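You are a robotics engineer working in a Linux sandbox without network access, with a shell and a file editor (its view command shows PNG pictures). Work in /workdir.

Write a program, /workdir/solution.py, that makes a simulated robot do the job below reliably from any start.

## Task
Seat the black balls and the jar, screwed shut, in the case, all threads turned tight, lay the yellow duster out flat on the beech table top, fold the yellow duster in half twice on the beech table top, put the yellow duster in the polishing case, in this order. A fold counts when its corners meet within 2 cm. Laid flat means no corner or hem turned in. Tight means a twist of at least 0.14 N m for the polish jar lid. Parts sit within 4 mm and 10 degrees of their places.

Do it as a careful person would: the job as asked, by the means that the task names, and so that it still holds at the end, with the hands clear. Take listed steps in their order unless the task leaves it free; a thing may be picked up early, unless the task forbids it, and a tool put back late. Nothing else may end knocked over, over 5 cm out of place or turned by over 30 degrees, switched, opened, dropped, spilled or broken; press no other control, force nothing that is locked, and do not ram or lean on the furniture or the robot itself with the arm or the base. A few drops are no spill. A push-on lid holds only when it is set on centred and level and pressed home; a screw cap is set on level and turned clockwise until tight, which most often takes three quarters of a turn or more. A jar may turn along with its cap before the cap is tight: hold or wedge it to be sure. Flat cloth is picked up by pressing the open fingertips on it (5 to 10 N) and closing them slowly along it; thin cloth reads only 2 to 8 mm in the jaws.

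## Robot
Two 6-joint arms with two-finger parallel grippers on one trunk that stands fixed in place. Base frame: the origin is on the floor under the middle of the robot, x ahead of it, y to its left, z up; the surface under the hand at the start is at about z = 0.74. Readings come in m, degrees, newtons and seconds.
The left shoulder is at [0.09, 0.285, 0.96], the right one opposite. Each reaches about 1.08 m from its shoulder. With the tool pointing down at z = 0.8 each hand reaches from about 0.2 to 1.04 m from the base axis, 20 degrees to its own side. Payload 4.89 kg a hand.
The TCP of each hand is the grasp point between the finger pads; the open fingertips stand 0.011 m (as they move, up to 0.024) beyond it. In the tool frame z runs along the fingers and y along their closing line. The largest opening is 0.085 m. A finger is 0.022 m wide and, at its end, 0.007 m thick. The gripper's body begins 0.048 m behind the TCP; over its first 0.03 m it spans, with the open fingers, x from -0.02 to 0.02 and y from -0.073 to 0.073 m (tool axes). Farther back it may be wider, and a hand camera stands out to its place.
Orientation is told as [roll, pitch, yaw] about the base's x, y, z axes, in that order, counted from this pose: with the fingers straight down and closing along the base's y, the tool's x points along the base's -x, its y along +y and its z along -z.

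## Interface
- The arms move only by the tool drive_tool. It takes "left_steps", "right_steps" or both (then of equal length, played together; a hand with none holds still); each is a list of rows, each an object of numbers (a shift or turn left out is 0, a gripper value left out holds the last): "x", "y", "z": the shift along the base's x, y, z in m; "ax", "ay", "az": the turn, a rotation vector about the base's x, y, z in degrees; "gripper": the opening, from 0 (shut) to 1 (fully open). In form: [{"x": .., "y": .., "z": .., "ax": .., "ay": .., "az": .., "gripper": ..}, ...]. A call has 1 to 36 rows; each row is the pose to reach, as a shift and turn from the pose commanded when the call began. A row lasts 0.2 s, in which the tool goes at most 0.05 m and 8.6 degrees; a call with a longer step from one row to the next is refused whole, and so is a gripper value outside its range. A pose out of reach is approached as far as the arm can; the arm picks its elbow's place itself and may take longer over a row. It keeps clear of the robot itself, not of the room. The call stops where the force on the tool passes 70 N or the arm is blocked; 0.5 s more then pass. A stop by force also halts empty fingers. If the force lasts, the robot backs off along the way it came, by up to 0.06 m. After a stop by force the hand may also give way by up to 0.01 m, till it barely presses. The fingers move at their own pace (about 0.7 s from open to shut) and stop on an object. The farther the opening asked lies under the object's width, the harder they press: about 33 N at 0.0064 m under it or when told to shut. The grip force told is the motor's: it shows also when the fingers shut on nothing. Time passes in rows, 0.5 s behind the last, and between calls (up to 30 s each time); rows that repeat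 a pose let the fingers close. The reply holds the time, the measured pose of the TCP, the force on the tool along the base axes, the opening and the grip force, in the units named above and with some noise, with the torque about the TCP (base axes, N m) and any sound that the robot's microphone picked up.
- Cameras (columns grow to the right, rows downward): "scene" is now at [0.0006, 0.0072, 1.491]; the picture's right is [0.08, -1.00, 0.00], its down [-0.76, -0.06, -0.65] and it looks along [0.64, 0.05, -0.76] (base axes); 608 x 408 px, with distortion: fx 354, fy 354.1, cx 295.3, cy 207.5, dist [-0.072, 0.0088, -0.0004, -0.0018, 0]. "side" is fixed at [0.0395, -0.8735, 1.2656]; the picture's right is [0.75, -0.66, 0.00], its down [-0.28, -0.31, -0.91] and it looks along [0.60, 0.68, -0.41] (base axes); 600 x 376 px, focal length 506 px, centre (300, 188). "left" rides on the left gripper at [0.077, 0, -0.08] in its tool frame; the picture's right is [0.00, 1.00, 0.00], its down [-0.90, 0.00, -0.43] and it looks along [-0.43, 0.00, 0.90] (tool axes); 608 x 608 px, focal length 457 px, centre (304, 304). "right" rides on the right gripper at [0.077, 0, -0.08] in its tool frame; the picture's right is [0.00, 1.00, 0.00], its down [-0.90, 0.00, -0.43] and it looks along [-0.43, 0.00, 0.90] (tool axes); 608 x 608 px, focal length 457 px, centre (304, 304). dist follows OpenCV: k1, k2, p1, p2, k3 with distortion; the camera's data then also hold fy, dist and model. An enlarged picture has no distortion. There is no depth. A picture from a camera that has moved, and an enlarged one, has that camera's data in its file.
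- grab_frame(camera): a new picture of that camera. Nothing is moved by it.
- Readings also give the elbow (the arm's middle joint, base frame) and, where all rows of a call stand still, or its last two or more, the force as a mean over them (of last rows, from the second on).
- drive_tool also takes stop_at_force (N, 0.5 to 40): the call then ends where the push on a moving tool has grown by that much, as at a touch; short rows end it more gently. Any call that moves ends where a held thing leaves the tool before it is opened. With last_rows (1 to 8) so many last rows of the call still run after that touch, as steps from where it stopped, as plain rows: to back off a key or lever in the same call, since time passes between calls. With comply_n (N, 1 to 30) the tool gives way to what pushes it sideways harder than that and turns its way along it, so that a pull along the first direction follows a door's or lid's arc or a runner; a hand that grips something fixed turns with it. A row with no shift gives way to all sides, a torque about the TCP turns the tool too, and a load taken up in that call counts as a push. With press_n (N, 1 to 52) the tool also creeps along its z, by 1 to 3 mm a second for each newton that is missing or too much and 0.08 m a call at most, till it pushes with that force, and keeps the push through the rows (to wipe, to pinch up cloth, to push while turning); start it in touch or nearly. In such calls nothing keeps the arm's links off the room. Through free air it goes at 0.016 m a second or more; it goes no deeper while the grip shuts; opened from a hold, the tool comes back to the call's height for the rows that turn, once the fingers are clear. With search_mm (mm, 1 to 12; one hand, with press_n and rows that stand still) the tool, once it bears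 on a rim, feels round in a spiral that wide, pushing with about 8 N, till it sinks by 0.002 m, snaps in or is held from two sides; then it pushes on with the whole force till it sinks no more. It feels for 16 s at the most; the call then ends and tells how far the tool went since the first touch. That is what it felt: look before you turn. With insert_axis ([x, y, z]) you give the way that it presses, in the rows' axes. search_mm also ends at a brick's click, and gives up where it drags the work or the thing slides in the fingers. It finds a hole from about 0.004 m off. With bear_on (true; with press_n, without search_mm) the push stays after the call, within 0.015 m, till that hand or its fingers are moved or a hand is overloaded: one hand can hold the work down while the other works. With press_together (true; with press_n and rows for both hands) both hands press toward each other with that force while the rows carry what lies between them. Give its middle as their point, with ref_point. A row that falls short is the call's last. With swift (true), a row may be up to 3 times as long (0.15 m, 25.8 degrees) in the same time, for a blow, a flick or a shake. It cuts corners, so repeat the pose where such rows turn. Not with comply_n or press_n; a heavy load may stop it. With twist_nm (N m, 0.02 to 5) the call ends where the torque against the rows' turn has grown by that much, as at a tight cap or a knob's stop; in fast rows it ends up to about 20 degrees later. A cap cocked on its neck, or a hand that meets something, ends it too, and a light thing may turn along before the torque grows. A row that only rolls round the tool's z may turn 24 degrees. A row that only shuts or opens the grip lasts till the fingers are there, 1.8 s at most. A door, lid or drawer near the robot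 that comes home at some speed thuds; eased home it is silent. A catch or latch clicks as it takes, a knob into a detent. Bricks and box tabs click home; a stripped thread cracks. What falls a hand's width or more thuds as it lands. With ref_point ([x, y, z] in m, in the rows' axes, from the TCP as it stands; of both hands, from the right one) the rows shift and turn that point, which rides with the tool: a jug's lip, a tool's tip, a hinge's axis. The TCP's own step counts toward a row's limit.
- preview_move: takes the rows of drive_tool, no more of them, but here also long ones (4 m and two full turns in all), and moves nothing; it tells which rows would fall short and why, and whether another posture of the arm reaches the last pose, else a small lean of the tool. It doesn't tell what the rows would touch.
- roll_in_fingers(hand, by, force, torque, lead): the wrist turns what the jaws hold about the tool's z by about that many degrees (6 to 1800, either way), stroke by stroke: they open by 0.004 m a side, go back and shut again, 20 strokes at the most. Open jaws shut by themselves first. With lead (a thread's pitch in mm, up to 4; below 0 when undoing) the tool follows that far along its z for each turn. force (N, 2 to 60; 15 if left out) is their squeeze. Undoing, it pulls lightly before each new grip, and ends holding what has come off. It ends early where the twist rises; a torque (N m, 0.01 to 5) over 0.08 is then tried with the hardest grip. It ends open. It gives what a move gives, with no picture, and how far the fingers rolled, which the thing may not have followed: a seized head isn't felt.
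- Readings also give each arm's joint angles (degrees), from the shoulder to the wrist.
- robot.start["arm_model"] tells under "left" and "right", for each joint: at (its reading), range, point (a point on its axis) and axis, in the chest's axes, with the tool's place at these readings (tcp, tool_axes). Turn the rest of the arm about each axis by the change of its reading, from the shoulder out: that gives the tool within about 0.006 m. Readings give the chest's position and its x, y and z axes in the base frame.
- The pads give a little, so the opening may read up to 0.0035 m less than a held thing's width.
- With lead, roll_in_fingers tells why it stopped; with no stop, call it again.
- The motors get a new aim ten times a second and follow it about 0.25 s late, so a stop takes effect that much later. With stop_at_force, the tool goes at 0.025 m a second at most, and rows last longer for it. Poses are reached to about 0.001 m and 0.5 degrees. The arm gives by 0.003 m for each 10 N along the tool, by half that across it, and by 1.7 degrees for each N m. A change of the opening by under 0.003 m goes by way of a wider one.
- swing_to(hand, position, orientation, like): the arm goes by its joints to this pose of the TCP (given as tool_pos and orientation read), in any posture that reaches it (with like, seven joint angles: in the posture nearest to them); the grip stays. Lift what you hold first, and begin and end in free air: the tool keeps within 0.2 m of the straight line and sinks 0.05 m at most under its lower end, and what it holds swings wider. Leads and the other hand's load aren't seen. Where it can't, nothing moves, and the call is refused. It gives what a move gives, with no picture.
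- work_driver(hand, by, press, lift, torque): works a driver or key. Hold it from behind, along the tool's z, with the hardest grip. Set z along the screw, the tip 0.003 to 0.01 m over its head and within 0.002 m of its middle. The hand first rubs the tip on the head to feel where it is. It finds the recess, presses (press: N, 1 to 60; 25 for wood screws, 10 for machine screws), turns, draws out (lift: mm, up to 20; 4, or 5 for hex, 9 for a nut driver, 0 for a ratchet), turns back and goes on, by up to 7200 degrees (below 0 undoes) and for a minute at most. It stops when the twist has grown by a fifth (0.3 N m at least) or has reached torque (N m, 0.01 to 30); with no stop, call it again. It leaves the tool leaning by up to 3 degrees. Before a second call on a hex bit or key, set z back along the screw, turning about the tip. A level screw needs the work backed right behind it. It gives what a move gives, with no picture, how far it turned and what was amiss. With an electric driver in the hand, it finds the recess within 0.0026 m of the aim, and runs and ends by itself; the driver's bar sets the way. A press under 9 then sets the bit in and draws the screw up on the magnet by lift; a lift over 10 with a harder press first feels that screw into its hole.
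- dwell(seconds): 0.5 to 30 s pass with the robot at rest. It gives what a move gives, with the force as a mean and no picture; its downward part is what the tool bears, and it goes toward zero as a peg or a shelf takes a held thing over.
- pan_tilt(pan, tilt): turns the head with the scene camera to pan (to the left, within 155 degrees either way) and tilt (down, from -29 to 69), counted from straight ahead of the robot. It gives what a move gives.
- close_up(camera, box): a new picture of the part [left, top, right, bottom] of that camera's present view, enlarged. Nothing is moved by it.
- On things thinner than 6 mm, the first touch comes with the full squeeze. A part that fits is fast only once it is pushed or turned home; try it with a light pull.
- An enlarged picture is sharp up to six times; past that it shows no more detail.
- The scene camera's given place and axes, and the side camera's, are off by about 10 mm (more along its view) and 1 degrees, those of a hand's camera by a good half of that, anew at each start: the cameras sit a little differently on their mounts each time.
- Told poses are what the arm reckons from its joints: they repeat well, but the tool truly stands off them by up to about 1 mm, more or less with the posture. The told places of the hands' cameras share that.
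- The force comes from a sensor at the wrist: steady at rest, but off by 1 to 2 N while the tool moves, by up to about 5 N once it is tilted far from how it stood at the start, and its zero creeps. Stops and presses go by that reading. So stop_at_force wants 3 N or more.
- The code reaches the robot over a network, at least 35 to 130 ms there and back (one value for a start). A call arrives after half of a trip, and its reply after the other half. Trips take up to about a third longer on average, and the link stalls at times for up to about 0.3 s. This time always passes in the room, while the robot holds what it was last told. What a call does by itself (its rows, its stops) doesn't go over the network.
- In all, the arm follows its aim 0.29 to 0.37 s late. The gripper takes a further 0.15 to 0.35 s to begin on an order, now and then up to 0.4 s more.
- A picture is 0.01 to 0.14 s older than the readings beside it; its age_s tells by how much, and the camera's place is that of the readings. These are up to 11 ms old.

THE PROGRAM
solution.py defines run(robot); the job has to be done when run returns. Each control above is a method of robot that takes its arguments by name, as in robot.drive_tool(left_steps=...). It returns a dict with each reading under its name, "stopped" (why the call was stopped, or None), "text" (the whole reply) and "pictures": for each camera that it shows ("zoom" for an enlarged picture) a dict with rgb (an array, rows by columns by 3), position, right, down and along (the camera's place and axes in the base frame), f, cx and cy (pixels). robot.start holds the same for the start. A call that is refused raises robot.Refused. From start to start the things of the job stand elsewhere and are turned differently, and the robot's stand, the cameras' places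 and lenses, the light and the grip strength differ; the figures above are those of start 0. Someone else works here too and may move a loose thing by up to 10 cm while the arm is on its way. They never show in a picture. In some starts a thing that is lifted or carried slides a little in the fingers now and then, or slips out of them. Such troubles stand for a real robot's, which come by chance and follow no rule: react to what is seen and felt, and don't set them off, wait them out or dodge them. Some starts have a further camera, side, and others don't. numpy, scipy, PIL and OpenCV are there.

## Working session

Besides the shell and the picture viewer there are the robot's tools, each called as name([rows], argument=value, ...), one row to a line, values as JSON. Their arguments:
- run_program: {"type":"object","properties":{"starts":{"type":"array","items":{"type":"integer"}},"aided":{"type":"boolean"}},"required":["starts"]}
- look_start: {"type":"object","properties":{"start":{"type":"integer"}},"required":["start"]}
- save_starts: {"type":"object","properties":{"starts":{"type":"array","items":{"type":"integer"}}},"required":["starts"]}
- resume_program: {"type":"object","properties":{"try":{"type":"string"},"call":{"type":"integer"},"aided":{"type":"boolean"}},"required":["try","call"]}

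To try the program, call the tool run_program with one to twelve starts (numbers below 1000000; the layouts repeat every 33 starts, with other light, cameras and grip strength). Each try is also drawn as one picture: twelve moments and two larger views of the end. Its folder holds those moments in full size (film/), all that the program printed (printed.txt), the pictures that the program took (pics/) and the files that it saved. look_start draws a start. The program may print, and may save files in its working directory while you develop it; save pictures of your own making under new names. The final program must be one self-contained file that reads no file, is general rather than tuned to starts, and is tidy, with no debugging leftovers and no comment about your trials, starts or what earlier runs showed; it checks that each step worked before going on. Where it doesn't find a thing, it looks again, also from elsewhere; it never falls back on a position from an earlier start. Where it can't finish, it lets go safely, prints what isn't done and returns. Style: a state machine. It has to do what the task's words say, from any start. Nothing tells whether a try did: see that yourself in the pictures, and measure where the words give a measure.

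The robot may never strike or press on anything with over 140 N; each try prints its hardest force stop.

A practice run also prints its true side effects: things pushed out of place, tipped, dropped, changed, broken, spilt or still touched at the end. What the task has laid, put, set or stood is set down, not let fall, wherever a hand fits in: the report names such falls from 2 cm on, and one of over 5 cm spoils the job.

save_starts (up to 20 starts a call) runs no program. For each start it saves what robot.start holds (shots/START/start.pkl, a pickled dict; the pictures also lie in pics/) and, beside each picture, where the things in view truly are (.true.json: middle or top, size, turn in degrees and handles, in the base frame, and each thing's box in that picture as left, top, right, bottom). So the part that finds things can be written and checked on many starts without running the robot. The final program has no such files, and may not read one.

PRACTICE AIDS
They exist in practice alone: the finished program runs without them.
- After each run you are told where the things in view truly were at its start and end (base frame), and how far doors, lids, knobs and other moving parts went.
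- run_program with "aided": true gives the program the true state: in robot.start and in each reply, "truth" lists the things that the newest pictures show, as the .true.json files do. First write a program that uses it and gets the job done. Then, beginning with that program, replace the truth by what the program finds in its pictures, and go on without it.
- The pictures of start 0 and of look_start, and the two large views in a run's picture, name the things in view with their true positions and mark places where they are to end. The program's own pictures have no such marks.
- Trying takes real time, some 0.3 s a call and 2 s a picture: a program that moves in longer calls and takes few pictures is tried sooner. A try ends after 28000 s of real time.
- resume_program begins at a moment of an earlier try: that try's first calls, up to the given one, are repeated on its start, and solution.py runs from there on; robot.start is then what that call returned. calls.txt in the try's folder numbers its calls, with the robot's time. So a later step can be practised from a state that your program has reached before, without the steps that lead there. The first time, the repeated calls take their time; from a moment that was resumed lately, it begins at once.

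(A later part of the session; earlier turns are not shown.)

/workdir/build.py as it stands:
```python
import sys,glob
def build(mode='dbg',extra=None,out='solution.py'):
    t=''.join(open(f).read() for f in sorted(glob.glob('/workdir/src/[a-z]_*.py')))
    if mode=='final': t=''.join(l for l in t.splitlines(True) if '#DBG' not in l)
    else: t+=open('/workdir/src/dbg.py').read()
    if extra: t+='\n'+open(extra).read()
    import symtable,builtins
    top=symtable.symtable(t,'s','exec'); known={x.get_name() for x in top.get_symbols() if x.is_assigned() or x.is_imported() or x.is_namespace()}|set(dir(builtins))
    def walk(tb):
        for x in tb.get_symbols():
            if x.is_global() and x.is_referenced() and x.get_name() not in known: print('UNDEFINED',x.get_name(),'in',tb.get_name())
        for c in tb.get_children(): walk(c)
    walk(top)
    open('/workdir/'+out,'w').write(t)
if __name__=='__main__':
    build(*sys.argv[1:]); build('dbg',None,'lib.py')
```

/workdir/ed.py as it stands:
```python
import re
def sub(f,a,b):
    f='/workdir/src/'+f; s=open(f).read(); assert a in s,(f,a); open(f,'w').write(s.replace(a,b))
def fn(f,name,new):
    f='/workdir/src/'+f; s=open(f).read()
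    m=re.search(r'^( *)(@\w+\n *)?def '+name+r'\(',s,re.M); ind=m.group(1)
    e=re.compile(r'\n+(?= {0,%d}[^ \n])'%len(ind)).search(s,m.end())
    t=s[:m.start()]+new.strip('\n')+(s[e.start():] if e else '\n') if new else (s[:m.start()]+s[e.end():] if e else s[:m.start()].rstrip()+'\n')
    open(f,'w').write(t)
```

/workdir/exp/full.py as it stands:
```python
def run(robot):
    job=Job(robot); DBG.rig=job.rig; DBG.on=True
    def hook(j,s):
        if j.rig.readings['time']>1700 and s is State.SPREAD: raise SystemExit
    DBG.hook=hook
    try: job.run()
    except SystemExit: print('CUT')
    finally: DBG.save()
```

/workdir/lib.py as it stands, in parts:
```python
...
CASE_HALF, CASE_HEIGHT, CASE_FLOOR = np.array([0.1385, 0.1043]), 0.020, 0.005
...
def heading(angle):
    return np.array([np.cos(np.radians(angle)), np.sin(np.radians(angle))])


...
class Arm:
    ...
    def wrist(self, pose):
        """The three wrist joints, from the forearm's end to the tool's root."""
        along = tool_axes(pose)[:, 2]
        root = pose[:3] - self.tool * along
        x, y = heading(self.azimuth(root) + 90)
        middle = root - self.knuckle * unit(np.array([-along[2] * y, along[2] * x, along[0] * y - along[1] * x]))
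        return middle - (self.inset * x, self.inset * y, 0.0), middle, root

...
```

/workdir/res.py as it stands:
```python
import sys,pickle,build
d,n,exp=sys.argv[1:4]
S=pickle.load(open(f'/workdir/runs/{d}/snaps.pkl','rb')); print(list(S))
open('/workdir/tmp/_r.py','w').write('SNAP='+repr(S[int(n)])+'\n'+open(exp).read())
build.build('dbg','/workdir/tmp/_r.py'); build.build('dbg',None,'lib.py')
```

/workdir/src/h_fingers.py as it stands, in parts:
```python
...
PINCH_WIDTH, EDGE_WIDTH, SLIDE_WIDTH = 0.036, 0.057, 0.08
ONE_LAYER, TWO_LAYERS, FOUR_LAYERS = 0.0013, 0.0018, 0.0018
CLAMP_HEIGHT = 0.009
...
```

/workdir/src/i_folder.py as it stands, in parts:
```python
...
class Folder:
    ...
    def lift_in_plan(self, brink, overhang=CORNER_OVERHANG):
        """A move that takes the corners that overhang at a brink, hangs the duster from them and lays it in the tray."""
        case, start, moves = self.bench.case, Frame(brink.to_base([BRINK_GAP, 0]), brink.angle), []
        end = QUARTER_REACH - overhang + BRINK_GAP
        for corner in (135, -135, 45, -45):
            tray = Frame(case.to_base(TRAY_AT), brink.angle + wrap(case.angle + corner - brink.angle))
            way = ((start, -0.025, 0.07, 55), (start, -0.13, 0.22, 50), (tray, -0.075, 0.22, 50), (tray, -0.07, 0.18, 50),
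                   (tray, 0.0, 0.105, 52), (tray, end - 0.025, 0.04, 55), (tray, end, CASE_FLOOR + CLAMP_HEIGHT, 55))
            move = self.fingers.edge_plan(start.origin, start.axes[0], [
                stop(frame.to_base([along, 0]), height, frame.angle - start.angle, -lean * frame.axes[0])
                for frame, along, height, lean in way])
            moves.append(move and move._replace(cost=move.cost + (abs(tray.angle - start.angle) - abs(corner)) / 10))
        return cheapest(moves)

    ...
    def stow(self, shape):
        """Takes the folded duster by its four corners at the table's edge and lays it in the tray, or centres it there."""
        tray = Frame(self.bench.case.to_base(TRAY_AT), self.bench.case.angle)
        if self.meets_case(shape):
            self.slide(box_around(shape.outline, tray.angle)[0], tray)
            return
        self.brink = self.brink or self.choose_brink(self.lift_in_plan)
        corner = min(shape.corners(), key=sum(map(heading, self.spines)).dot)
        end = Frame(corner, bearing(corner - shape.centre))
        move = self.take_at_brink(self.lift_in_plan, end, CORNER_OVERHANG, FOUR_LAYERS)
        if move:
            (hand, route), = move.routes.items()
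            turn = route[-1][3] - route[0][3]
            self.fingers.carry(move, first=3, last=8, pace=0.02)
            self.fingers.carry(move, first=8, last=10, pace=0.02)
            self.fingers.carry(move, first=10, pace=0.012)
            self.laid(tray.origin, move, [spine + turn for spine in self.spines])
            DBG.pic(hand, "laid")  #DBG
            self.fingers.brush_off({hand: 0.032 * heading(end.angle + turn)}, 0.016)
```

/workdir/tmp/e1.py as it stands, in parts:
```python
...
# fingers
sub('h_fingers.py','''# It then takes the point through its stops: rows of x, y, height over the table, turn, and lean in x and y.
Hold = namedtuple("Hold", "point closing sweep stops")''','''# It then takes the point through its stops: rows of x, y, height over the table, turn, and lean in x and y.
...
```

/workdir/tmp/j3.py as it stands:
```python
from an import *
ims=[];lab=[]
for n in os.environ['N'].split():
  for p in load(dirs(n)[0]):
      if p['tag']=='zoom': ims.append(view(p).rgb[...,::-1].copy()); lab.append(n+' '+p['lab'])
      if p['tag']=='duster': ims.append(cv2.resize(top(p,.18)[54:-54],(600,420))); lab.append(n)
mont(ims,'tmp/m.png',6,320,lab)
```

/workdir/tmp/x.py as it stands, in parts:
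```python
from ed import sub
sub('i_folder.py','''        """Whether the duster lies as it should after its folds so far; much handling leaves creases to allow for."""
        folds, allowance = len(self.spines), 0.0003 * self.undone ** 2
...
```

```bash
cd /workdir && cat src/a_core.py
```

```text
"""Packs the polishing case: both balls, the jar screwed shut, then the duster, spread and folded twice.

Lengths are in metres and angles in degrees, in the base frame. A pose is (x, y, z, yaw, lean_x, lean_y):
the TCP, the tool's turn about the vertical, and the horizontal way and amount by which the fingers lean.
"""
import contextlib
import enum
import functools
import itertools
import math
from collections import Counter, namedtuple

import cv2
import numpy as np
from scipy import ndimage
from scipy.optimize import least_squares, minimize
from scipy.spatial.distance import cdist
from scipy.spatial.transform import Rotation

HANDS = ("left", "right")
OTHER = {"left": "right", "right": "left"}
UP = np.array([0.0, 0.0, 1.0])

# The robot
TOOL_DOWN = np.diag([-1.0, 1.0, -1.0])
CAMERA_PLACE = np.array([0.077, 0.0, -0.08])
CAMERA_AXES = np.array([[0.0, 1.0, 0.0], [-0.9026, 0.0, -0.4305], [-0.4305, 0.0, 0.9026]]).T
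FULL_OPEN = 0.085
FINGER_HALF_WIDTH = 0.011
TRUNK_ROOM, WALL_ROOM = 0.33, 0.16
ROW_KEYS = ("x", "y", "z", "ax", "ay", "az")
MAX_ROWS = 36

# The things
TABLE_Z = 0.74
BALL_RADIUS = 0.0064
REST_LIFT = 0.0048
JAR_FLATS, JAR_SHOULDER, JAR_HEIGHT, NECK_RADIUS, POLISH_RADIUS = 0.042, 0.034, 0.045, 0.0165, 0.0147
LID_RADIUS, LID_HEIGHT, THREAD_DEPTH = 0.0205, 0.012, 0.005
CASE_HALF, CASE_HEIGHT, CASE_FLOOR = np.array([0.1385, 0.1043]), 0.020, 0.005
TRAY_AT, TRAY_HALF = np.array([-0.034, 0.0]), 0.0975
POCKET_AT = np.array([0.0922, 0.0])
SOCKETS_AT = np.array([[0.0922, 0.07], [0.0922, -0.07]])
DUSTER_SIDE = 0.293


class Setback(Exception):
    """A step did not work out; the state machine recovers and tries it again."""


class Missing(Setback):
    """A part was looked for from all sides, in vain."""


# ---------------------------------------------------------------- geometry

def unit(vector):
    return vector / max(math.hypot(*vector), 1e-9)


def distance(a, b):
    return math.dist(a, b)


def heading(angle):
    return np.array([np.cos(np.radians(angle)), np.sin(np.radians(angle))])


def bearing(vector):
    return math.degrees(math.atan2(vector[1], vector[0]))


def wrap(angle, period=360.0):
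    return (angle + period / 2) % period - period / 2


def above(points, height):
    """Points of the plan at a height over the table."""
    points = np.asarray(points, float)[..., :2]
    return np.concatenate([points, np.full(points.shape[:-1] + (1,), TABLE_Z + height)], axis=-1)


def ring(centre, radius, count=24, start=0.0):
    return np.asarray(centre)[:2] + radius * heading(start + np.arange(count) * 360 / count).T


def rectangle(half):
    return np.array([[1, 1], [-1, 1], [-1, -1], [1, -1]]) * half


def midpoints(corners):
    return (corners + np.roll(corners, 1, axis=0)) / 2


def divided(rows, parts=4):
    """The rows, with others set in evenly between them."""
    return np.vstack([rows[:1]] + [np.linspace(a, b, parts + 1)[1:] for a, b in itertools.pairwise(rows)])


class Frame:
    """An origin and a direction in the plan."""

    def __init__(self, origin, angle):
        self.origin, self.angle = np.array(origin, float), float(angle)
        self.axes = np.array([heading(angle), heading(angle + 90)])

    def to_base(self, points):
        return self.origin + np.asarray(points) @ self.axes

    def to_local(self, points):
        return (np.asarray(points)[..., :2] - self.origin) @ self.axes.T


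def rotation(vector):
    return cv2.Rodrigues(np.radians(vector))[0]


def tool_axes(pose):
    return rotation([pose[5], -pose[4], 0.0]) @ rotation([0.0, 0.0, pose[3]]) @ TOOL_DOWN


def turn_between(pose, goal):
    return Rotation.from_matrix(tool_axes(goal) @ tool_axes(pose).T).as_rotvec(degrees=True)


def shifted(pose, shift):
    moved = np.array(pose, float)
    moved[:len(shift)] += shift
    return moved


def raised(pose, rise):
    return shifted(pose, UP * rise)


def tip_length(width):
    """How far the fingertips stand beyond the TCP; they swing on an arc as they close."""
    return 0.057 * np.sqrt(1 - (width / 0.114 - 0.103) ** 2) - 0.0329


def pose_with(offset, point, yaw, lean=(0.0, 0.0)):
    """The pose that brings a place given in tool axes to a point."""
    pose = np.r_[point, yaw, lean]
    return shifted(pose, -tool_axes(pose) @ offset)


def place_of(offset, pose):
    return pose[:3] + tool_axes(pose) @ offset


TIP = UP * tip_length(0.0)


# ---------------------------------------------------------------- arms

class Arm:
    """Reach and outline of one arm, taken from the robot's own joint model."""

    def __init__(self, model, chest):
        point, axis = np.array(model["point"]) + chest, np.array(model["axis"])
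        tcp = np.array(model["tcp"]) + chest
        self.base = point[0]
        self.upper = np.linalg.norm(np.cross(point[3] - point[1], axis[1]))
        self.fore = np.linalg.norm(np.cross(point[4] - point[3], axis[1]))
        self.inset = (point[5] - point[0]) @ axis[1]
        self.knuckle = abs((point[6] - point[5]) @ axis[5])
        self.tool = abs((tcp - point[5]) @ axis[6])

    def azimuth(self, point):
        out = np.asarray(point)[:2] - self.base[:2]
        return bearing(out) - np.degrees(math.asin(self.inset / max(math.hypot(*out), abs(self.inset))))

    def wrist(self, pose):
        """The three wrist joints, from the forearm's end to the tool's root."""
        along = tool_axes(pose)[:, 2]
        root = pose[:3] - self.tool * along
        x, y = heading(self.azimuth(root) + 90)
        middle = root - self.knuckle * unit(np.array([-along[2] * y, along[2] * x, along[0] * y - along[1] * x]))
        return middle - (self.inset * x, self.inset * y, 0.0), middle, root

    def wrist_is_clear(self, pose, height=-TABLE_Z):
        """Whether the wrist's joints keep off the trunk, and this high over the table."""
        return all(math.hypot(x, y) > TRUNK_ROOM and z > TABLE_Z + height for x, y, z in self.wrist(pose))

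    def spare(self, pose):
        """The stretch that the arm has left at a pose; below zero it is out of reach."""
        end, middle, root = self.wrist(pose)
        roughly = pose[3] - self.azimuth(root)
        roll = roughly + wrap(bearing((middle - root) @ tool_axes(pose)) - roughly)
        return self.upper + self.fore - 0.010 - distance(end, self.base) if abs(roll) < 165 else -1.0

    def leaning(self, offset, point, yaw, lean=(0.0, 0.0), most=60):
        """Like pose_with, leaning outward as much as it takes to reach; None if that is too much."""
        out = heading(self.azimuth(point))
        for more in range(0, most + 1, 2):
            pose = pose_with(offset, point, yaw, lean + more * out)
            if self.spare(pose) >= 0:
                return pose
        return None

    def pitching(self, offset, point, yaw, tilt=0.0, most=34):
        """Like leaning, but about the fingers' closing line only, which thus stays level."""
        sense = np.sign(heading(yaw) @ heading(self.azimuth(point))) or 1.0
        for pitch in np.arange(tilt * sense, most + 1, 2) * sense:
            pose = pose_with(offset, point, yaw, pitch * heading(yaw))
            if min(self.spare(pose), self.spare(raised(pose, 0.04))) >= 0:
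                return pose
        return None

    def lifted(self, pose, height):
        """A pose over the given one with the TCP at least this high, leaning as reach asks."""
        point = above(pose, max(height, pose[2] - TABLE_Z))
        reached = self.leaning(np.zeros(3), point, pose[3], pose[4:])
        return np.r_[point, pose[3:]] if reached is None else reached

    def spheres(self, pose):
        """Centres and radii of spheres that cover the forearm, wrist, gripper and camera."""
        end, middle, root = self.wrist(pose)
        span, way = distance(end, self.base), unit(end - self.base)
        along = (span ** 2 + self.upper ** 2 - self.fore ** 2) / (2 * span)
        elbow = self.base + along * way + np.sqrt(max(self.upper ** 2 - along ** 2, 0)) * unit(UP - way * way[2])
        gripper = np.array([[0, 0, 0.01], [0, 0.03, -0.03], [0, -0.03, -0.03], [0, 0.035, -0.065],
                            [0, -0.035, -0.065], CAMERA_PLACE, [0, 0, -0.11], [0, 0, -0.15], [0, 0, -0.19]])
        centres = np.vstack([np.linspace(elbow, end, 7), (end + middle) / 2, middle, root,
                             pose[:3] + gripper @ tool_axes(pose).T])
        return centres, np.r_[[0.06] * 10, 0.02, [0.027] * 4, 0.03, [0.048] * 3]


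class Rig:
    """The robot's calls, with its latest readings, the hand cameras' true mounts and a count of hard stops."""

    def __init__(self, robot):
        self.robot = robot
        self.readings = dict(robot.start)
        chest = np.array(robot.start["chest position"])
        self.arms = {hand: Arm(robot.start["arm_model"][hand], chest) for hand in HANDS}
        self.mounts = {hand: np.zeros(6) for hand in HANDS}
        self.facing = 0.0
        self.knocks = 0

    def call(self, name, **arguments):
        reply = getattr(self.robot, name)(**arguments)
        self.readings.update(reply)
        self.knocks += "passed its limit" in (reply.get("stopped") or "")
        DBG.call(self, name, arguments, reply)  #DBG
        return reply

    def width(self, hand):
        return self.readings[hand + "_width"]

    def force(self, hand):
        return np.array(self.readings[hand + "_ft_force"])

    def pose(self, hand):
        position = np.array(self.readings[hand + "_tool_pos"])
        turn = Rotation.from_euler("xyz", self.readings[hand + "_orientation"], degrees=True)
        along = turn.apply(-UP)
        lean = unit(along[:2]) * np.degrees(np.arctan2(np.linalg.norm(along[:2]), -along[2]))
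        upright = Rotation.from_rotvec([-lean[1], lean[0], 0.0], degrees=True) * turn
        azimuth = self.arms[hand].azimuth(position)
        return np.r_[position, azimuth + wrap(upright.as_rotvec(degrees=True)[2] - azimuth), lean]

    def gap(self, poses):
        """The least room between the two arms at these poses."""
        (left, left_radii), (right, right_radii) = (self.arms[hand].spheres(poses[hand]) for hand in HANDS)
        return (cdist(left, right) - left_radii[:, None] - right_radii).min()

    def follow(self, paths, pace=0.045, turn_pace=7.5, width=None, **options):
        """Moves the hands together through their lists of poses; returns why that was stopped, or None."""
        tracks = {hand: [self.pose(hand)] for hand in paths}
        for goals in zip(*paths.values()):
            legs = [(track[-1], goal) for track, goal in zip(tracks.values(), goals)]
            length = max(max(distance(a[:3], b[:3]) / pace, distance(a[3:], b[3:]) / turn_pace) for a, b in legs)
            for track, (a, b) in zip(tracks.values(), legs):
                track.extend(np.linspace(a, b, int(length) + 2)[1:])
        done, last = 0, len(next(iter(tracks.values()))) - 1
        while done < last:
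            end = min(done + MAX_ROWS, last)
            while any(distance(pose[3:], track[done][3:]) > 150
                      for track in tracks.values() for pose in track[done:end + 1]):
                end -= 1
            steps = {hand + "_steps": [self.row(track[done], pose, width) for pose in track[done + 1:end + 1]]
                     for hand, track in tracks.items()}
            stopped = self.call("drive_tool", **steps, **options)["stopped"]
            if stopped:
                return stopped
            done = end
        return None

    @staticmethod
    def row(origin, pose, width):
        row = dict(zip(ROW_KEYS, np.r_[pose[:3] - origin[:3], turn_between(origin, pose)].tolist()))
        if width is not None:
            row["gripper"] = float(np.clip(width / FULL_OPEN, 0, 1))
        return row

    def move_all(self, paths, **options):
        """Like follow, for moves that have to arrive."""
        if any(pose is None for path in paths.values() for pose in path):
            raise Setback("a pose is out of reach")
        stopped = self.follow(paths, **options)
        if stopped:
            raise Setback(stopped)
        for hand, path in paths.items():
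            if distance(self.pose(hand)[:3], path[-1][:3]) > 0.015:
                raise Setback(f"the {hand} hand fell short of its goal")

    def move(self, hand, *path, **options):
        self.move_all({hand: path}, **options)

    def travel(self, goals, height=0.11, width=None):
        """Takes hands to poses by ways that keep this high over the table; a hand with none draws back."""
        if any(goal is None for goal in goals.values()):
            raise Setback("a pose is out of reach")
        ways = {hand: self.way_to(hand, goals.get(hand, self.rest(hand)), height) for hand in HANDS}
        crossings = zip(*(np.linspace(*way[:2], 12)[1:] for way in ways.values()))
        if goals and any(self.gap(dict(zip(HANDS, poses))) < 0.015 for poses in crossings):
            self.travel({})
            ways = {hand: self.way_to(hand, goal, height) for hand, goal in goals.items()}
        self.move_all(ways, width=width)

    def way_to(self, hand, goal, height):
        return [self.arms[hand].lifted(pose, height) for pose in (self.pose(hand), goal)] + [goal]

    def rest(self, hand, aside=15):
        """A hand's pose on its own side, out of the other's way and view."""
        arm = self.arms[hand]
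        place = above(arm.base[:2] + 0.48 * heading(self.facing + (aside if hand == "left" else -aside)), 0.3)
        return np.r_[place, arm.azimuth(place), 0, 0]

    def refuge(self, hand, route):
        """A pose of rest as far aside as the other hand's route asks."""
        for aside in range(15, 56, 10):
            rest = self.rest(hand, aside)
            if all(self.gap({hand: rest, OTHER[hand]: pose}) > 0.07 for pose in divided(route, 2)):
                break
        return rest

    def touch(self, hand, depth, force=4.0):
        """Sinks by at most this depth; tells whether the tool met something."""
        return bool(self.follow({hand: [raised(self.pose(hand), -depth)]}, pace=0.003, stop_at_force=force))

    def grip(self, hands, *widths, **options):
        rows = [{"gripper": float(np.clip(width / FULL_OPEN, 0, 1))} for width in widths]
        self.call("drive_tool", **{hand + "_steps": rows for hand in hands}, **options)

    def view(self, hand):
        picture = self.call("grab_frame", camera=hand)["pictures"][hand]
        return View.of_hand(picture, self.pose(hand), self.mounts[hand])

    def sighting(self, hand, point, reach, yaw=None, lean=(0.0, 0.0)):
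        """The pose whose camera sees a point from this far, clear of the fingers."""
        arm = self.arms[hand]
        offset = CAMERA_PLACE + reach * CAMERA_AXES @ unit(np.array([0.0, -0.17, 1.0]))
        return arm.leaning(offset, point, arm.azimuth(point) if yaw is None else yaw, np.array(lean))

    def look(self, hand, point, reach, yaw=None, lean=(0.0, 0.0)):
        self.travel({hand: self.sighting(hand, point, reach, yaw, lean)}, width=FULL_OPEN)
        self.call("dwell", seconds=0.5)
        return self.view(hand)
```

```bash
cd /workdir && cat src/e_duster.py src/j_job.py && cat exp/e35.py tmp/j4.py && grep -n "CASE_\|TRAY_" src/[b-d]_*.py | head -20
```

```text
# ---------------------------------------------------------------- the duster in pictures

Tip = namedtuple("Tip", "point inward merit")
# Limits of neatness: the least and the most for the short and the long sides; the dent and the scatter at the cloth's
# own corners; and how deep an upper layer's edge may lie inside the outline, within some reach of those corners.
Limits = namedtuple("Limits", "least most dent scatter step reach")
FLAT = Limits((0.284, 0.284), (0.304, 0.304), 0.009, math.inf, math.inf, 0.0)
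HALVED = Limits((0.138, 0.255), (0.153, 0.304), 0.016, math.inf, 0.015, 0.06)
QUARTERED = Limits((0.128, 0.137), (0.156, 0.158), 0.0085, 0.02, 0.009, 0.16)
STOWED = Limits((0.09, 0.12), (0.17, 0.175), 0.018, 0.02, 0.02, 0.06)


def duster_mask(plan):
    tint = plan.yellow - plan.red
    possible = plan.seen & (plan.red > -0.25) & (plan.light > -2.0)
    surely = tint[possible & (tint > 0.28)]
    return possible & (tint > (np.clip(0.35 * np.median(surely), 0.14, 0.25) if len(surely) else 0.25))


def line_filter(angle):
    """A filter that tells by how much a thin line at this angle is darker than its sides."""
    along, across = Frame((0, 0), angle).to_local(np.mgrid[-10:11, -10:11].T).T
    weight = np.exp(-along ** 2 / 50 - across ** 2 / 3)
    kernel = weight * (across ** 2 - np.average(across ** 2, weights=weight))
    return np.float32(kernel / kernel[kernel > 0].sum())


def line_through(points):
    """The middle of a run of points, its direction from first to last, and their scatter about that line."""
    middle = points.mean(axis=0)
    _, spread, axes = np.linalg.svd(points - middle, full_matrices=False)
    return middle, axes[0] * np.sign(axes[0] @ (points[-1] - points[0])), spread[1] / np.sqrt(len(points))


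def crossing(first, second):
    along = np.linalg.lstsq(np.c_[first[1], -second[1]], second[0] - first[0], rcond=None)[0][0]
    return first[0] + along * first[1]


class Shape:
    """The outline of the duster as it lies."""

    def __init__(self, outline, plan):
        self.plan = plan
        self.outline = resampled(ndimage.gaussian_filter1d(outline, 1.0, axis=0, mode="wrap"), 0.001)
        self.centre = centroid(outline)
        self.cover = area(outline) / DUSTER_SIDE ** 2

    def is_whole(self):
        """Whether the outline keeps clear of the picture's edges and of the robot's own parts."""
        plan = self.plan
        hidden = (~plan.seen | (plan.light < -0.7) & (plan.yellow < -0.12)).astype(np.uint8)
        hidden = cv2.dilate(cv2.morphologyEx(hidden, cv2.MORPH_OPEN, plan.disc(0.012)), plan.disc(0.008))
        return plan.at(hidden, self.outline).sum() < 8

    def meets_fingers(self):
        """Whether the outline reaches an open fingertip of the hand whose camera shows it."""
        view = self.plan.view
        tips = np.array([(0, side * FULL_OPEN / 2, tip_length(FULL_OPEN)) for side in (1, -1)])
        pixels = view.project(view.position + (tips - CAMERA_PLACE) @ CAMERA_AXES @ view.axes.T)
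        return any(depth_in(self.outline, point) > -0.04 for point in view.ground(pixels))

    def way_round(self, a, b):
        """The length of the shorter way along the outline from one point to another."""
        steps = np.ptp(cdist([a, b], self.outline).argmin(axis=1))
        return min(steps, len(self.outline) - steps) / 1000

    def skew(self, index, first, last):
        """How far the outline is off square at one of its points, judged over this range of steps either way."""
        back, ahead = (line_through(self.outline[(index + sense * np.arange(first, last)) % len(self.outline)])[1]
                       for sense in (-1, 1))
        return min(abs(abs(wrap(bearing(back) - bearing(ahead))) - 87), 60)

    def tips(self):
        """The outline's points, each with the log of its chance to be a corner of the cloth: square and even."""
        inner = ndimage.binary_erosion(self.plan.inside(self.outline), iterations=4)
        cloth, shade = self.plan.points[inner], (self.plan.light + self.plan.red / 2)[inner]
        back, ahead = (np.roll(self.outline, shift, axis=0) - self.outline for shift in (12, -12))
        bend = np.linalg.norm(back + ahead, axis=1)
        tips = []
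        for index in np.flatnonzero((bend > 0.006) & (bend == ndimage.maximum_filter1d(bend, 17, mode="wrap"))):
            point, inward = self.outline[index], unit(back[index] + ahead[index])
            near = shade[cdist([point], cloth)[0] < 0.035]
            if len(near) and depth_in(self.outline, point + 0.004 * inward) > 0:
                doubt = 0.022 * self.skew(index, 4, 32) + 0.039 * self.skew(index, 3, 16)
                doubt += 0.9 * np.log((near.std() + 0.001) / 0.11)
                tips.append(Tip(point, inward, -np.logaddexp(0, doubt)))
        return tips

    def corners(self):
        """The corners of the four-sided figure that the outline's sides follow, anticlockwise."""
        frame, half = box_around(self.outline, 0.0)
        local = frame.to_local(self.outline) / half
        sides = []
        for angle in (0, 90, 180, 270):
            out, along = local @ heading(angle), abs(local @ heading(angle + 90))
            sides.append(line_through(self.outline[(out > along) & (along < 0.8)]))
        return np.array([crossing(sides[i], sides[(i + 1) % 4]) for i in range(4)])

    def points(self):
        """The points of the outline that reach farthest toward those corners."""
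        return self.outline[((self.corners() - self.centre) @ self.outline.T).argmax(axis=1)]

    def lack(self):
        """The most that a hem or diagonal of the unfolded duster lacks of its length, and the ends of that one."""
        points = self.points()
        lack, *ends = max(((DUSTER_SIDE - 0.003) * np.sqrt(2 - (j - i) % 2) - distance(points[i], points[j]), i, j)
                          for i, j in itertools.combinations(range(4), 2))
        return lack, points[ends]

    def dents(self):
        """How far the outline falls short of those corners."""
        return np.array([-depth_in(self.outline, corner) for corner in self.corners()])

    def inner_edges(self):
        """The points inside the outline at which the edge of an upper layer throws its line of shadow."""
        plan = self.plan
        light = np.log(plan.rgb[..., :2].sum(axis=-1, dtype=np.float32) + 16)
        lines = np.max([cv2.filter2D(light, -1, line_filter(angle)) for angle in range(0, 180, 15)], axis=0)
        return plan.points[(lines > 0.055) & ndimage.binary_erosion(plan.inside(self.outline), iterations=4)]

    def scatter(self, corner):
        """How far apart the likely corners of the cloth lie that stand out near a corner of the outline."""
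        points = [tip.point for tip in self.tips() if tip.merit > -2 and distance(tip.point, corner) < 0.085]
        return max((distance(*pair) for pair in itertools.combinations(points, 2)), default=0.0)

    def fault(self, spines, limits):
        """By how much this misses some limits, as the duster halved with a spine toward each of these bearings."""
        if not 0.8 < self.cover * 2 ** len(spines) < 1.2:
            return math.inf
        corners, edges = self.corners(), self.inner_edges()
        sides = np.sort(np.linalg.norm(corners - np.roll(corners, 1, axis=0), axis=1))
        own = np.argsort(corners @ sum(map(heading, spines), np.zeros(2)))[:4 >> len(spines)]
        near = edges[cdist(edges, corners[own]).min(axis=1) < limits.reach]
        dent, step = self.dents()[own].max(), max((depth_in(corners, point) for point in near), default=0.0)
        scatter = max(map(self.scatter, corners[own]))
        DBG.note(sides=sides, dent=dent, step=step, scatter=scatter)  #DBG
        return max(*(limits.least - sides[::2]), *(sides[1::2] - limits.most),
                   dent - limits.dent, scatter - limits.scatter, step - limits.step)


def find_duster(view, centre, half=0.34, scale=0.001):
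    """The duster's shape in a view, or None."""
    plan = Plan(view, centre, half, scale, height=0.002)
    blobs = plan.blobs(duster_mask(plan), speck=0.003, crack=0.003)
    return Shape(blobs[0], plan) if blobs and area(blobs[0]) > 0.003 else None


# ---------------------------------------------------------------- the state machine

class State(enum.Enum):
    """The states, each with what it sees to and how often it may be entered."""
    FIND_TABLE = ("finding the table", 4)
    CALIBRATE = ("measuring the hand cameras", 5)
    SURVEY = ("finding the case", 5)
    BALLS = ("seating the balls", 16)
    JAR = ("seating the jar", 14)
    RIGHT_JAR = ("standing the jar up", 5)
    LID = ("screwing the jar shut", 10)
    INSPECT = ("looking at the duster", 170)
    FREE = ("freeing the duster from the fingers", 4)
    SPREAD = ("laying the duster flat", 110)
    FOLD_ONCE = ("the first fold", 14)
    FOLD_TWICE = ("the second fold", 24)
    STOW = ("putting the duster in the case", 20)
    CHECK = ("the last check", 5)
    DONE = ("nothing", 1)


AFTER_SETBACK = {State.RIGHT_JAR: State.JAR, State.FREE: State.INSPECT, State.SPREAD: State.INSPECT,
                 State.FOLD_ONCE: State.INSPECT, State.FOLD_TWICE: State.INSPECT, State.STOW: State.INSPECT}
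TASKS = (State.BALLS, State.JAR, State.LID, State.SPREAD, State.FOLD_ONCE, State.FOLD_TWICE, State.STOW, State.CHECK)
MOST_KNOCKS, MOST_VAIN_SEARCHES = 3, 6


class Job:
    """Runs the states; each has a method of its name that makes one attempt and returns the next state."""

    def __init__(self, robot):
        self.rig = Rig(robot)
        self.bench = Bench(self.rig)
        self.packer, self.folder = Packer(self.bench), Folder(self.bench)
        self.shape = None

    def find_table(self, attempt):
        self.bench.find_table(attempt)
        return State.CALIBRATE

    def calibrate(self, attempt):
        self.bench.calibrate(attempt)
        return State.SURVEY

    def survey(self, attempt):
        self.bench.survey(attempt)
        return State.BALLS

    def balls(self, _):
        return State.JAR if self.packer.seat_balls() else State.BALLS

    def jar(self, _):
        try:
            return State.LID if self.packer.seat_jar() else State.JAR
        except Missing:
            return State.RIGHT_JAR

    def right_jar(self, _):
        self.packer.right_jar()
        return State.JAR

    def lid(self, _):
        return State.INSPECT if self.packer.screw_lid() else State.LID

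    def inspect(self, _):
        folder, folds = self.folder, len(self.folder.spines)
        self.shape = folder.see()
        if self.shape.meets_fingers():
            return State.FREE
        if not folder.is_neat(self.shape):
            return State.SPREAD
        if folds == 2:
            return State.CHECK if folder.is_stowed(self.shape) else State.STOW
        return State.FOLD_TWICE if folds else State.FOLD_ONCE

    def free(self, _):
        self.folder.free(self.shape)
        return State.INSPECT

    def spread(self, _):
        self.folder.spread(self.shape)
        return State.INSPECT

    def fold_once(self, _):
        self.folder.fold_once(self.shape)
        return State.INSPECT

    def fold_twice(self, _):
        self.folder.fold_twice(self.shape)
        return State.INSPECT

    def stow(self, _):
        self.bench.see_case()
        self.folder.stow(self.shape)
        return State.INSPECT

    def check(self, _):
        view = self.bench.see_case()
        if self.packer.free_seats(view, BALL):
            return State.BALLS
        return State.JAR if self.packer.free_seats(view, LID) else State.DONE

    def let_go(self):
        """Sets down whatever the hands still hold, the duster well inside the table, and lifts them clear."""
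        rig = self.rig
        holding = [hand for hand in HANDS if rig.width(hand) > 0.0005
                   and (rig.width(hand) < 0.01 or rig.readings[hand + "_grip_force"] > 5)]
        with contextlib.suppress(Setback, rig.robot.Refused):
            poses = {hand: rig.pose(hand) for hand in holding if rig.width(hand) < 0.01}
            if any(pose[2] > TABLE_Z + 0.04 for pose in poses.values()):
                middle = np.mean([pose[:2] for pose in poses.values()], axis=0)
                shift = self.bench.on_table(middle, 0.24) - middle
                rig.travel({hand: rig.arms[hand].lifted(np.r_[above(pose[:2] + shift, 0), pose[3], 0, 0], 0.09)
                            for hand, pose in poses.items()}, 0.3)
        for hand in HANDS:
            with contextlib.suppress(rig.robot.Refused):
                if hand in holding:
                    rig.touch(hand, rig.pose(hand)[2] - TABLE_Z)
        for hand in HANDS:
            with contextlib.suppress(rig.robot.Refused):
                if rig.pose(hand)[2] < TABLE_Z + 0.1:
                    rig.follow({hand: [raised(rig.pose(hand), 0.002)] * 3}, width=rig.width(hand) + 0.016)
                    self.folder.fingers.withdraw([hand])

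    def is_hopeless(self):
        return self.rig.knocks >= MOST_KNOCKS or self.bench.vain_searches >= MOST_VAIN_SEARCHES

    def report(self, state):
        if state is State.INSPECT:
            state = (State.SPREAD, State.FOLD_TWICE, State.STOW)[len(self.folder.spines)]
        left = [task.value[0] for task in list(State)[list(State).index(state):] if task in TASKS]
        print(f"Not done: {', '.join(left)}." if left else "The job is done.")

    def run(self):
        state, visits = State.FIND_TABLE, Counter()
        state = getattr(self, "first", state)  #DBG
        while state is not State.DONE and visits[state] < state.value[1] and not self.is_hopeless():
            visits[state] += 1
            DBG.log("STATE", state.name); DBG.hook(self, state)  #DBG
            try:
                state = getattr(self, state.name.lower())(visits[state] - 1)
            except (Setback, self.rig.robot.Refused) as trouble:
                print(f"Setback in {state.value[0]}: {trouble}")
                DBG.note(setback=str(trouble))  #DBG
                self.let_go()
                state = AFTER_SETBACK.get(state, state)
        with contextlib.suppress(Setback, self.rig.robot.Refused):
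            self.rig.travel({})
        self.report(state)


def run(robot):
    Job(robot).run()
def run(robot):
    rig,b,f=RESTORE(robot,SNAP); F=f.fingers; f.length=.296; c=F.carry
    def carry(move,first=2,last=None,**k):
        if len(f.spines)<2: return c(move,first,last,**k)
        (hand,R),=move.routes.items()
        for a in range(first,last or len(R)):
            rig.move(hand,R[a],**k)
            if a in(7,9,11,12,13,14,15,17): DBG.zoom(place_of(TIP,R[a])[:2] if a<8 else b.case.to_base(TRAY_AT+(.05,0)),half=.22 if a<13 else .16,lab=str(a))
    F.carry=carry
    try:
        for i in range(7):
            s=f.see(); ok=f.is_neat(s); K=np.array(DBG.truth('yellow duster')[0]['own_corners'])
            print(ok,'gap',round(1000*cdist(K,K).max()),K[:,2],[np.round(DBG.seen.get(k,0),3) for k in('sides','step','dent')])
            if not ok or len(f.spines)==2 and f.is_stowed(s): break
            p=DBG.seen; (f.fold_twice if len(f.spines)==1 else f.stow)(s); print(p.get('op'),p.get('widths'))
    finally: DBG.save()
from an import *
from mock import Mock
import lib,time
seen=set()
for s in range(33):
    k=lib._K[s]; ang=-45*(s==10); tb=Frame(k[2:],ang); cs=tb.to_base([-.03,-.315])
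    if tuple(k[2:]) in seen: continue
    seen.add(tuple(k[2:]))
    rig=Rig(Mock(s));b=Bench(rig);f=Folder(b);b.table=tb;b.half=np.array([.287,.595]);b.case=Frame(cs,ang);rig.facing=ang
    b.see_edge=lambda x:Frame(x.to_base([.005,0]),x.angle); f.site=f.choose_site(); f.place=f.site.origin; f.spines=[f.site.angle]; f.length=.295; o=[s,k[2:]]
    br=f.choose_brink(f.turn_over_plan); m=f.turn_over_plan(br); o+=[tb.to_local(br.origin).round(2),m and (list(m.routes)[0],m.cost),'|']
    f.place=br.to_base([-.2,0]); t=time.time()
    try:
        br=f.choose_brink(f.lift_in_plan); m=f.lift_in_plan(br); (h,R),=m.routes.items(); r=rig.refuge(OTHER[h],R)
        o+=[tb.to_local(br.origin).round(2),h,m.cost,'turn',round(R[-1][3]-R[0][3]),'spare',[round(1000*rig.arms[h].spare(p)) for p in R[1::2]],'aside',round(bearing(r[:2]-rig.arms[OTHER[h]].base[:2])-ang),'gap %.2f'%min(rig.gap({h:p,OTHER[h]:r}) for p in divided(R,4)),'trunk %.2f'%min(math.hypot(*j[:2]) for p in R for j in rig.arms[h].wrist(p))]
    except (Setback,AttributeError) as e: o.append(e)
    print(*o,'%.1fs'%(time.time()-t))
src/d_parts.py:11:    figures = rectangle(CASE_HALF), TRAY_AT + rectangle(TRAY_HALF)
src/d_parts.py:23:    outer, inner = (above(case.to_base(RIM_POINTS + side * RIM_OUTWARD), CASE_HEIGHT) for side in (spread, -spread))
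src/d_parts.py:45:    plan = Plan(view, table.origin, 0.7, 0.002, CASE_HEIGHT)
src/d_parts.py:49:        if abs(np.sort(half)[::-1] - CASE_HALF).max() < 0.015:
```

```bash
cd /workdir && python3 - <<'E'
from ed import sub
sub('i_folder.py','''            way = ((start, -0.025, 0.07, 55), (start, -0.13, 0.22, 50), (tray, -0.075, 0.22, 50), (tray, -0.07, 0.18, 50),
                   (tray, 0.0, 0.105, 52), (tray, end - 0.025, 0.04, 55), (tray, end, CASE_FLOOR + CLAMP_HEIGHT, 55))
''','''            way = ((start, -0.025, 0.07, 55), (start, -0.13, 0.22, 50), (tray, -0.06, 0.22, 62),
                   (tray, -0.065, 0.18, 62), (tray, 0.0, 0.105, 56), (tray, end - 0.025, 0.04, 48),
                   (tray, end, CASE_FLOOR + CLAMP_HEIGHT, 45))
''')
sub('i_folder.py','heading(end.angle + turn)}, 0.016)','heading(end.angle + turn)}, 0.021)')
sub('h_fingers.py','0.0013, 0.0018, 0.0018','0.0013, 0.0018, 0.0027')
E
python3 build.py dbg exp/full.py; python3 - < tmp/j4.py; grep -n "wrist_is_clear" src/*.py
```

```text
0 [0.743, 0.08] [-0.1  0.6] ('left', -70) | [-0.1  0.6] left -79.0 turn 45 spare [93, 84, 144, 181, 139, 135, 194, 234, 252] aside -15 gap 0.21 trunk 0.43 1.1s
2 [0.793, 0.13] [-0.1  0.6] ('left', -70) | [-0.12  0.6 ] left -79.0 turn 45 spare [36, 28, 88, 131, 139, 135, 194, 234, 251] aside -15 gap 0.27 trunk 0.48 1.2s
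3 [0.843, 0.03] [-0.1  0.6] ('left', -70) | [-0.1  0.6] left -79.0 turn 45 spare [47, 39, 94, 124, 32, 28, 87, 127, 145] aside -15 gap 0.21 trunk 0.53 1.2s
4 [0.793, 0.08] [-0.1  0.6] ('left', -70) | [-0.1  0.6] left -79.0 turn 45 spare [55, 47, 105, 142, 104, 100, 158, 199, 217] aside -15 gap 0.23 trunk 0.48 1.3s
6 [0.693, -0.02] [-0.1  0.6] ('left', -70) | [-0.1  0.6] left -79.0 turn 45 spare [197, 189, 245, 269, 92, 88, 146, 185, 203] aside -15 gap 0.11 trunk 0.40 1.2s
7 [0.743, 0.03] [-0.1  0.6] ('left', -70) | [-0.1  0.6] left -79.0 turn 45 spare [126, 118, 175, 206, 101, 97, 156, 196, 213] aside -15 gap 0.16 trunk 0.44 1.2s
10 [0.688, -0.504] [-0.29  0.2 ] ('right', -63) | [-0.29  0.2 ] right -79.0 turn -45 spare [293, 302, 331, 295, 525, 528, 551, 561, 562] aside 15 gap 0.11 trunk 0.35 1.2s
12 [0.793, 0.03] [-0.1  0.6] ('left', -70) | [-0.1  0.6] left -79.0 turn 45 spare [87, 79, 135, 166, 68, 64, 122, 163, 180] aside -15 gap 0.18 trunk 0.49 1.2s
13 [0.893, -0.12] [-0.1  0.6] ('left', -70) | [-0.29  0.4 ] right -79.0 turn -45 spare [77, 88, 112, 47, 223, 222, 260, 285, 295] aside 15 gap 0.14 trunk 0.37 1.4s
14 [0.843, 0.08] [-0.1  0.6] ('left', -70) | [-0.12  0.6 ] left -79.0 turn 45 spare [32, 24, 81, 118, 67, 63, 122, 162, 180] aside -15 gap 0.25 trunk 0.53 1.3s
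15 [0.793, -0.02] [-0.1  0.6] ('left', -70) | [-0.1  0.6] left -79.0 turn 45 spare [116, 109, 163, 187, 30, 25, 84, 124, 142] aside -15 gap 0.14 trunk 0.50 1.3s
16 [0.743, -0.07] [-0.1  0.6] ('left', -70) | [-0.1  0.6] left -79.0 turn 45 spare [187, 180, 233, 249, 21, 17, 75, 115, 133] aside -15 gap 0.08 trunk 0.46 1.2s
17 [0.643, 0.03] [-0.1  0.6] ('left', -70) | [-0.1  0.6] left -79.0 turn 45 spare [201, 192, 252, 283, 163, 159, 216, 256, 273] aside -15 gap 0.16 trunk 0.34 1.1s
20 [0.893, 0.13] [-0.16  0.6 ] ('left', -63) | [-0.18  0.6 ] left -72.0 turn 45 spare [31, 20, 57, 100, 61, 57, 115, 156, 173] aside -15 gap 0.32 trunk 0.57 1.3s
21 [0.693, 0.08] [-0.1  0.6] ('left', -70) | [-0.1  0.6] left -79.0 turn 45 spare [129, 120, 181, 219, 173, 169, 227, 267, 285] aside -15 gap 0.20 trunk 0.38 1.0s
23 [0.743, 0.18] [-0.1  0.6] ('left', -70) | [-0.12  0.6 ] left -79.0 turn 45 spare [35, 26, 89, 139, 211, 207, 266, 306, 323] aside -15 gap 0.31 trunk 0.43 1.1s
25 [0.893, -0.02] [-0.1  0.6] ('left', -70) | [-0.29  0.34] right -79.0 turn -45 spare [43, 54, 76, 15, 205, 204, 237, 257, 264] aside 15 gap 0.10 trunk 0.40 1.6s
27 [0.743, 0.13] [-0.1  0.6] ('left', -70) | [-0.1  0.6] left -79.0 turn 45 spare [58, 49, 110, 153, 176, 172, 231, 271, 288] aside -15 gap 0.26 trunk 0.43 1.2s
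31 [0.943, 0.13] [-0.18  0.6 ] ('left', -63) | [-0.18  0.6 ] left -58.0 turn 45 spare [38, 24, 19, 60, 20, 16, 74, 114, 132] aside -15 gap 0.35 trunk 0.62 1.3s
src/a_core.py:181:    def wrist_is_clear(self, pose, height=-TABLE_Z):
src/g_parts.py:226:            if min(map(arm.spare, route)) > 0 and all(arm.wrist_is_clear(pose, 0.1) for pose in route):
src/h_fingers.py:100:            if arm.spare(route[1]) > 0 and arm.wrist_is_clear(route[0]):
```

```bash
cd /workdir && python3 - <<'E'
s=open('tmp/j4.py').read()
s=s.replace("for s in range(33):","for s in (10,13,25):").replace("for j in rig.arms[h].wrist(p))]","for j in rig.arms[h].wrist(p)),np.round(rig.arms[h].wrist(R[0]),2),rig.arms['left'].base]")
exec(s)
E
python3 res.py 069_start301 311 exp/e35.py
```

```text
10 [0.688, -0.504] [-0.29  0.2 ] ('right', -63) | [-0.29  0.2 ] right -79.0 turn -45 spare [293, 302, 331, 295, 525, 528, 551, 561, 562] aside 15 gap 0.11 trunk 0.35 [[ 0.43 -0.12  0.79]
 [ 0.35 -0.02  0.79]
 [ 0.43  0.04  0.82]] [0.06   0.4202 0.9601] 1.2s
13 [0.893, -0.12] [-0.1  0.6] ('left', -70) | [-0.29  0.4 ] right -79.0 turn -45 spare [77, 88, 112, 47, 223, 222, 260, 285, 295] aside 15 gap 0.14 trunk 0.37 [[0.41 0.16 0.74]
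 [0.29 0.23 0.74]
 [0.32 0.28 0.82]] [0.06   0.42   0.9599] 1.4s
25 [0.893, -0.02] [-0.1  0.6] ('left', -70) | [-0.29  0.34] right -79.0 turn -45 spare [43, 54, 76, 15, 205, 204, 237, 257, 264] aside 15 gap 0.10 trunk 0.40 [[0.41 0.2  0.74]
 [0.29 0.27 0.74]
 [0.32 0.32 0.82]] [0.06   0.42   0.9599] 1.5s
[156, 165, 185, 195, 215, 224, 244, 254, 273, 293, 311, 323, 333, 344, 355, 371, 381, 401, 411, 430, 447, 457, 476, 491, 503, 513, 523, 540, 556, 576, 585, 604, 621, 631, 641, 660, 675, 687, 700]
```

resume_program(try="069_start301", call=311, aided=true)

```text
start 301: the program ran to its end; ended at 789 s after 84 calls; force stops 0; side effects: none; picture: runs/077_start301/film.png
truly, at the start (base frame, m): polish jar middle [0.599, -0.414, 0.763], turned -132.0 degrees; black ball middle [0.524, -0.088, 0.746], turned 78.0 degrees; black ball middle [0.668, -0.42, 0.746], turned 67.0 degrees; polish jar lid middle [0.566, -0.218, 0.746], turned -69.0 degrees; yellow duster middle [0.774, 0.408, 0.76], its own corners [[0.772, 0.415, 0.741], [0.726, 0.313, 0.741], [0.751, 0.429, 0.785], [0.846, 0.536, 0.741]], 23% lying open; beech table top top [0.793, 0.08, 0.74], turned 90.0 degrees; polishing case top [0.729, -0.235, 0.745], turned -90.0 degrees; polishing case middle [0.763, -0.235, 0.75], turned -90.0 degrees; ball rest middle [0.567, -0.318, 0.744], turned 0.0 degrees
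truly, at the end (base frame, m): polish jar middle [0.856, -0.235, 0.767], turned -91.0 degrees; black ball middle [0.856, -0.304, 0.762], turned 66.0 degrees; black ball middle [0.856, -0.164, 0.762], turned 82.0 degrees; polish jar lid middle [0.856, -0.235, 0.788], turned -148.0 degrees; yellow duster middle [0.721, -0.227, 0.748], its own corners [[0.652, -0.16, 0.749], [0.65, -0.157, 0.748], [0.654, -0.157, 0.751], [0.656, -0.157, 0.749]], 24% lying open; beech table top top [0.793, 0.08, 0.74], turned 90.0 degrees; polishing case top [0.73, -0.235, 0.745], turned -90.0 degrees; polishing case middle [0.764, -0.235, 0.75], turned -90.0 degrees
truly, parts that move: light switch rocker turns from -7 (shut) to 7 (open) degrees: 7 at the start, 7 to 7 on the way, 7 at the end
True gap 295 [0.751 0.742 0.733 0.742] [array([0.145, 0.148, 0.291, 0.294]), np.float64(0.0), np.float64(0.005)]
fold2 [[0.002]]
True gap 4 [0.743 0.741 0.744 0.743] [array([0.145, 0.148, 0.148, 0.152]), np.float64(0.008), np.float64(0.0)]
slide None
True gap 8 [0.736 0.73  0.737 0.736] [array([0.146, 0.147, 0.148, 0.151]), np.float64(0.01), np.float64(0.002)]
stow [[0.0033]]
True gap 6 [0.749 0.748 0.751 0.749] [array([0.145, 0.146, 0.149, 0.153]), np.float64(0.0), np.float64(0.001)]
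```

```bash
cd /workdir && grep drive_tool runs/077_start301/log.txt | tail -12 | cut -c1-170; N=77 python3 - < tmp/j3.py
```

```text
#60 t765.2   . drive_tool {'left_steps': 4} l [0.7391, -0.2443, 0.8945] [45.8, 42.3, -41.3] w 0.0026 g 37.8000 F [-1.9, -0.2, 0.4] Tz 0.1400 
#62 t766.9   . drive_tool {'left_steps': 4} l [0.7171, -0.2227, 0.8587] [45.5, 39.8, -39.1] w 0.0026 g 36.9000 F [-1.6, -0.6, 0.1] Tz 0.1300 
#64 t768.5   . drive_tool {'left_steps': 4} l [0.6982, -0.2047, 0.8271] [45.8, 37.4, -36.4] w 0.0026 g 37.9000 F [-1.4, -0.7, 0.3] Tz 0.1300 
#66 t770.1   . drive_tool {'left_steps': 4} l [0.6802, -0.1867, 0.7958] [45.7, 34.5, -33.5] w 0.0026 g 38.2000 F [-0.6, 0.2, 0.7] Tz 0.0000 
#68 t771.3   . drive_tool {'left_steps': 2} l [0.6713, -0.1788, 0.7832] [45.7, 33.4, -32.5] w 0.0026 g 38.2000 F [-0.9, -0.3, 0.6] Tz 0.0500 
#69 t772.3   . drive_tool {'left_steps': 2} l [0.6628, -0.1702, 0.7723] [46.1, 32.3, -31.1] w 0.0033 g 37.8000 F [-0.5, -1.4, 2.9] Tz 0.1000 
#72 t773.8   . drive_tool {'left_steps': 3} l [0.6628, -0.1695, 0.7781] [46.1, 32.3, -30.9] w 0.0158 g 0.1000 F [-0.9, -0.2, 0.3] Tz 0.0500 
#73 t775.3   . drive_tool {'left_steps': 4} l [0.6407, -0.1474, 0.7991] [46.1, 32.3, -31.0] w 0.0158 g 0.1000 F [-0.9, -0.5, 0.0] Tz 0.0600 
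#74 t776.5   . drive_tool {'left_steps': 3} l [0.6395, -0.1473, 0.8393] [46.1, 32.2, -31.0] w 0.0158 g 0.2000 F [-0.9, -0.3, -0.2] Tz 0.0400 
#75 t781.9   . drive_tool {'left_steps': 19, 'right_steps': 19} l [0.5242, 0.5441, 1.0408] [31.2, -0.2, -0.0] w 0.0848 g 0.1000 F [-0.6, 0.5, 0.4] Tz 0.0000 r [0.7541, -0
#78 t785.4   . drive_tool {'left_steps': 3, 'right_steps': 3} l [0.5236, 0.5442, 1.0399] [31.2, -0.2, -0.0] w 0.0848 g 0.0000 F [0.8, -0.1, 0.4] Tz -0.0100 r [0.7465, -0.
#81 t788.1   . drive_tool {'left_steps': 3, 'right_steps': 3} l [0.5235, 0.5443, 1.0399] [31.2, 0.4, -0.0] w 0.0848 g 0.1000 F [-0.1, -0.4, 0.6] Tz 0.0000 r [0.7457, -0.2
```

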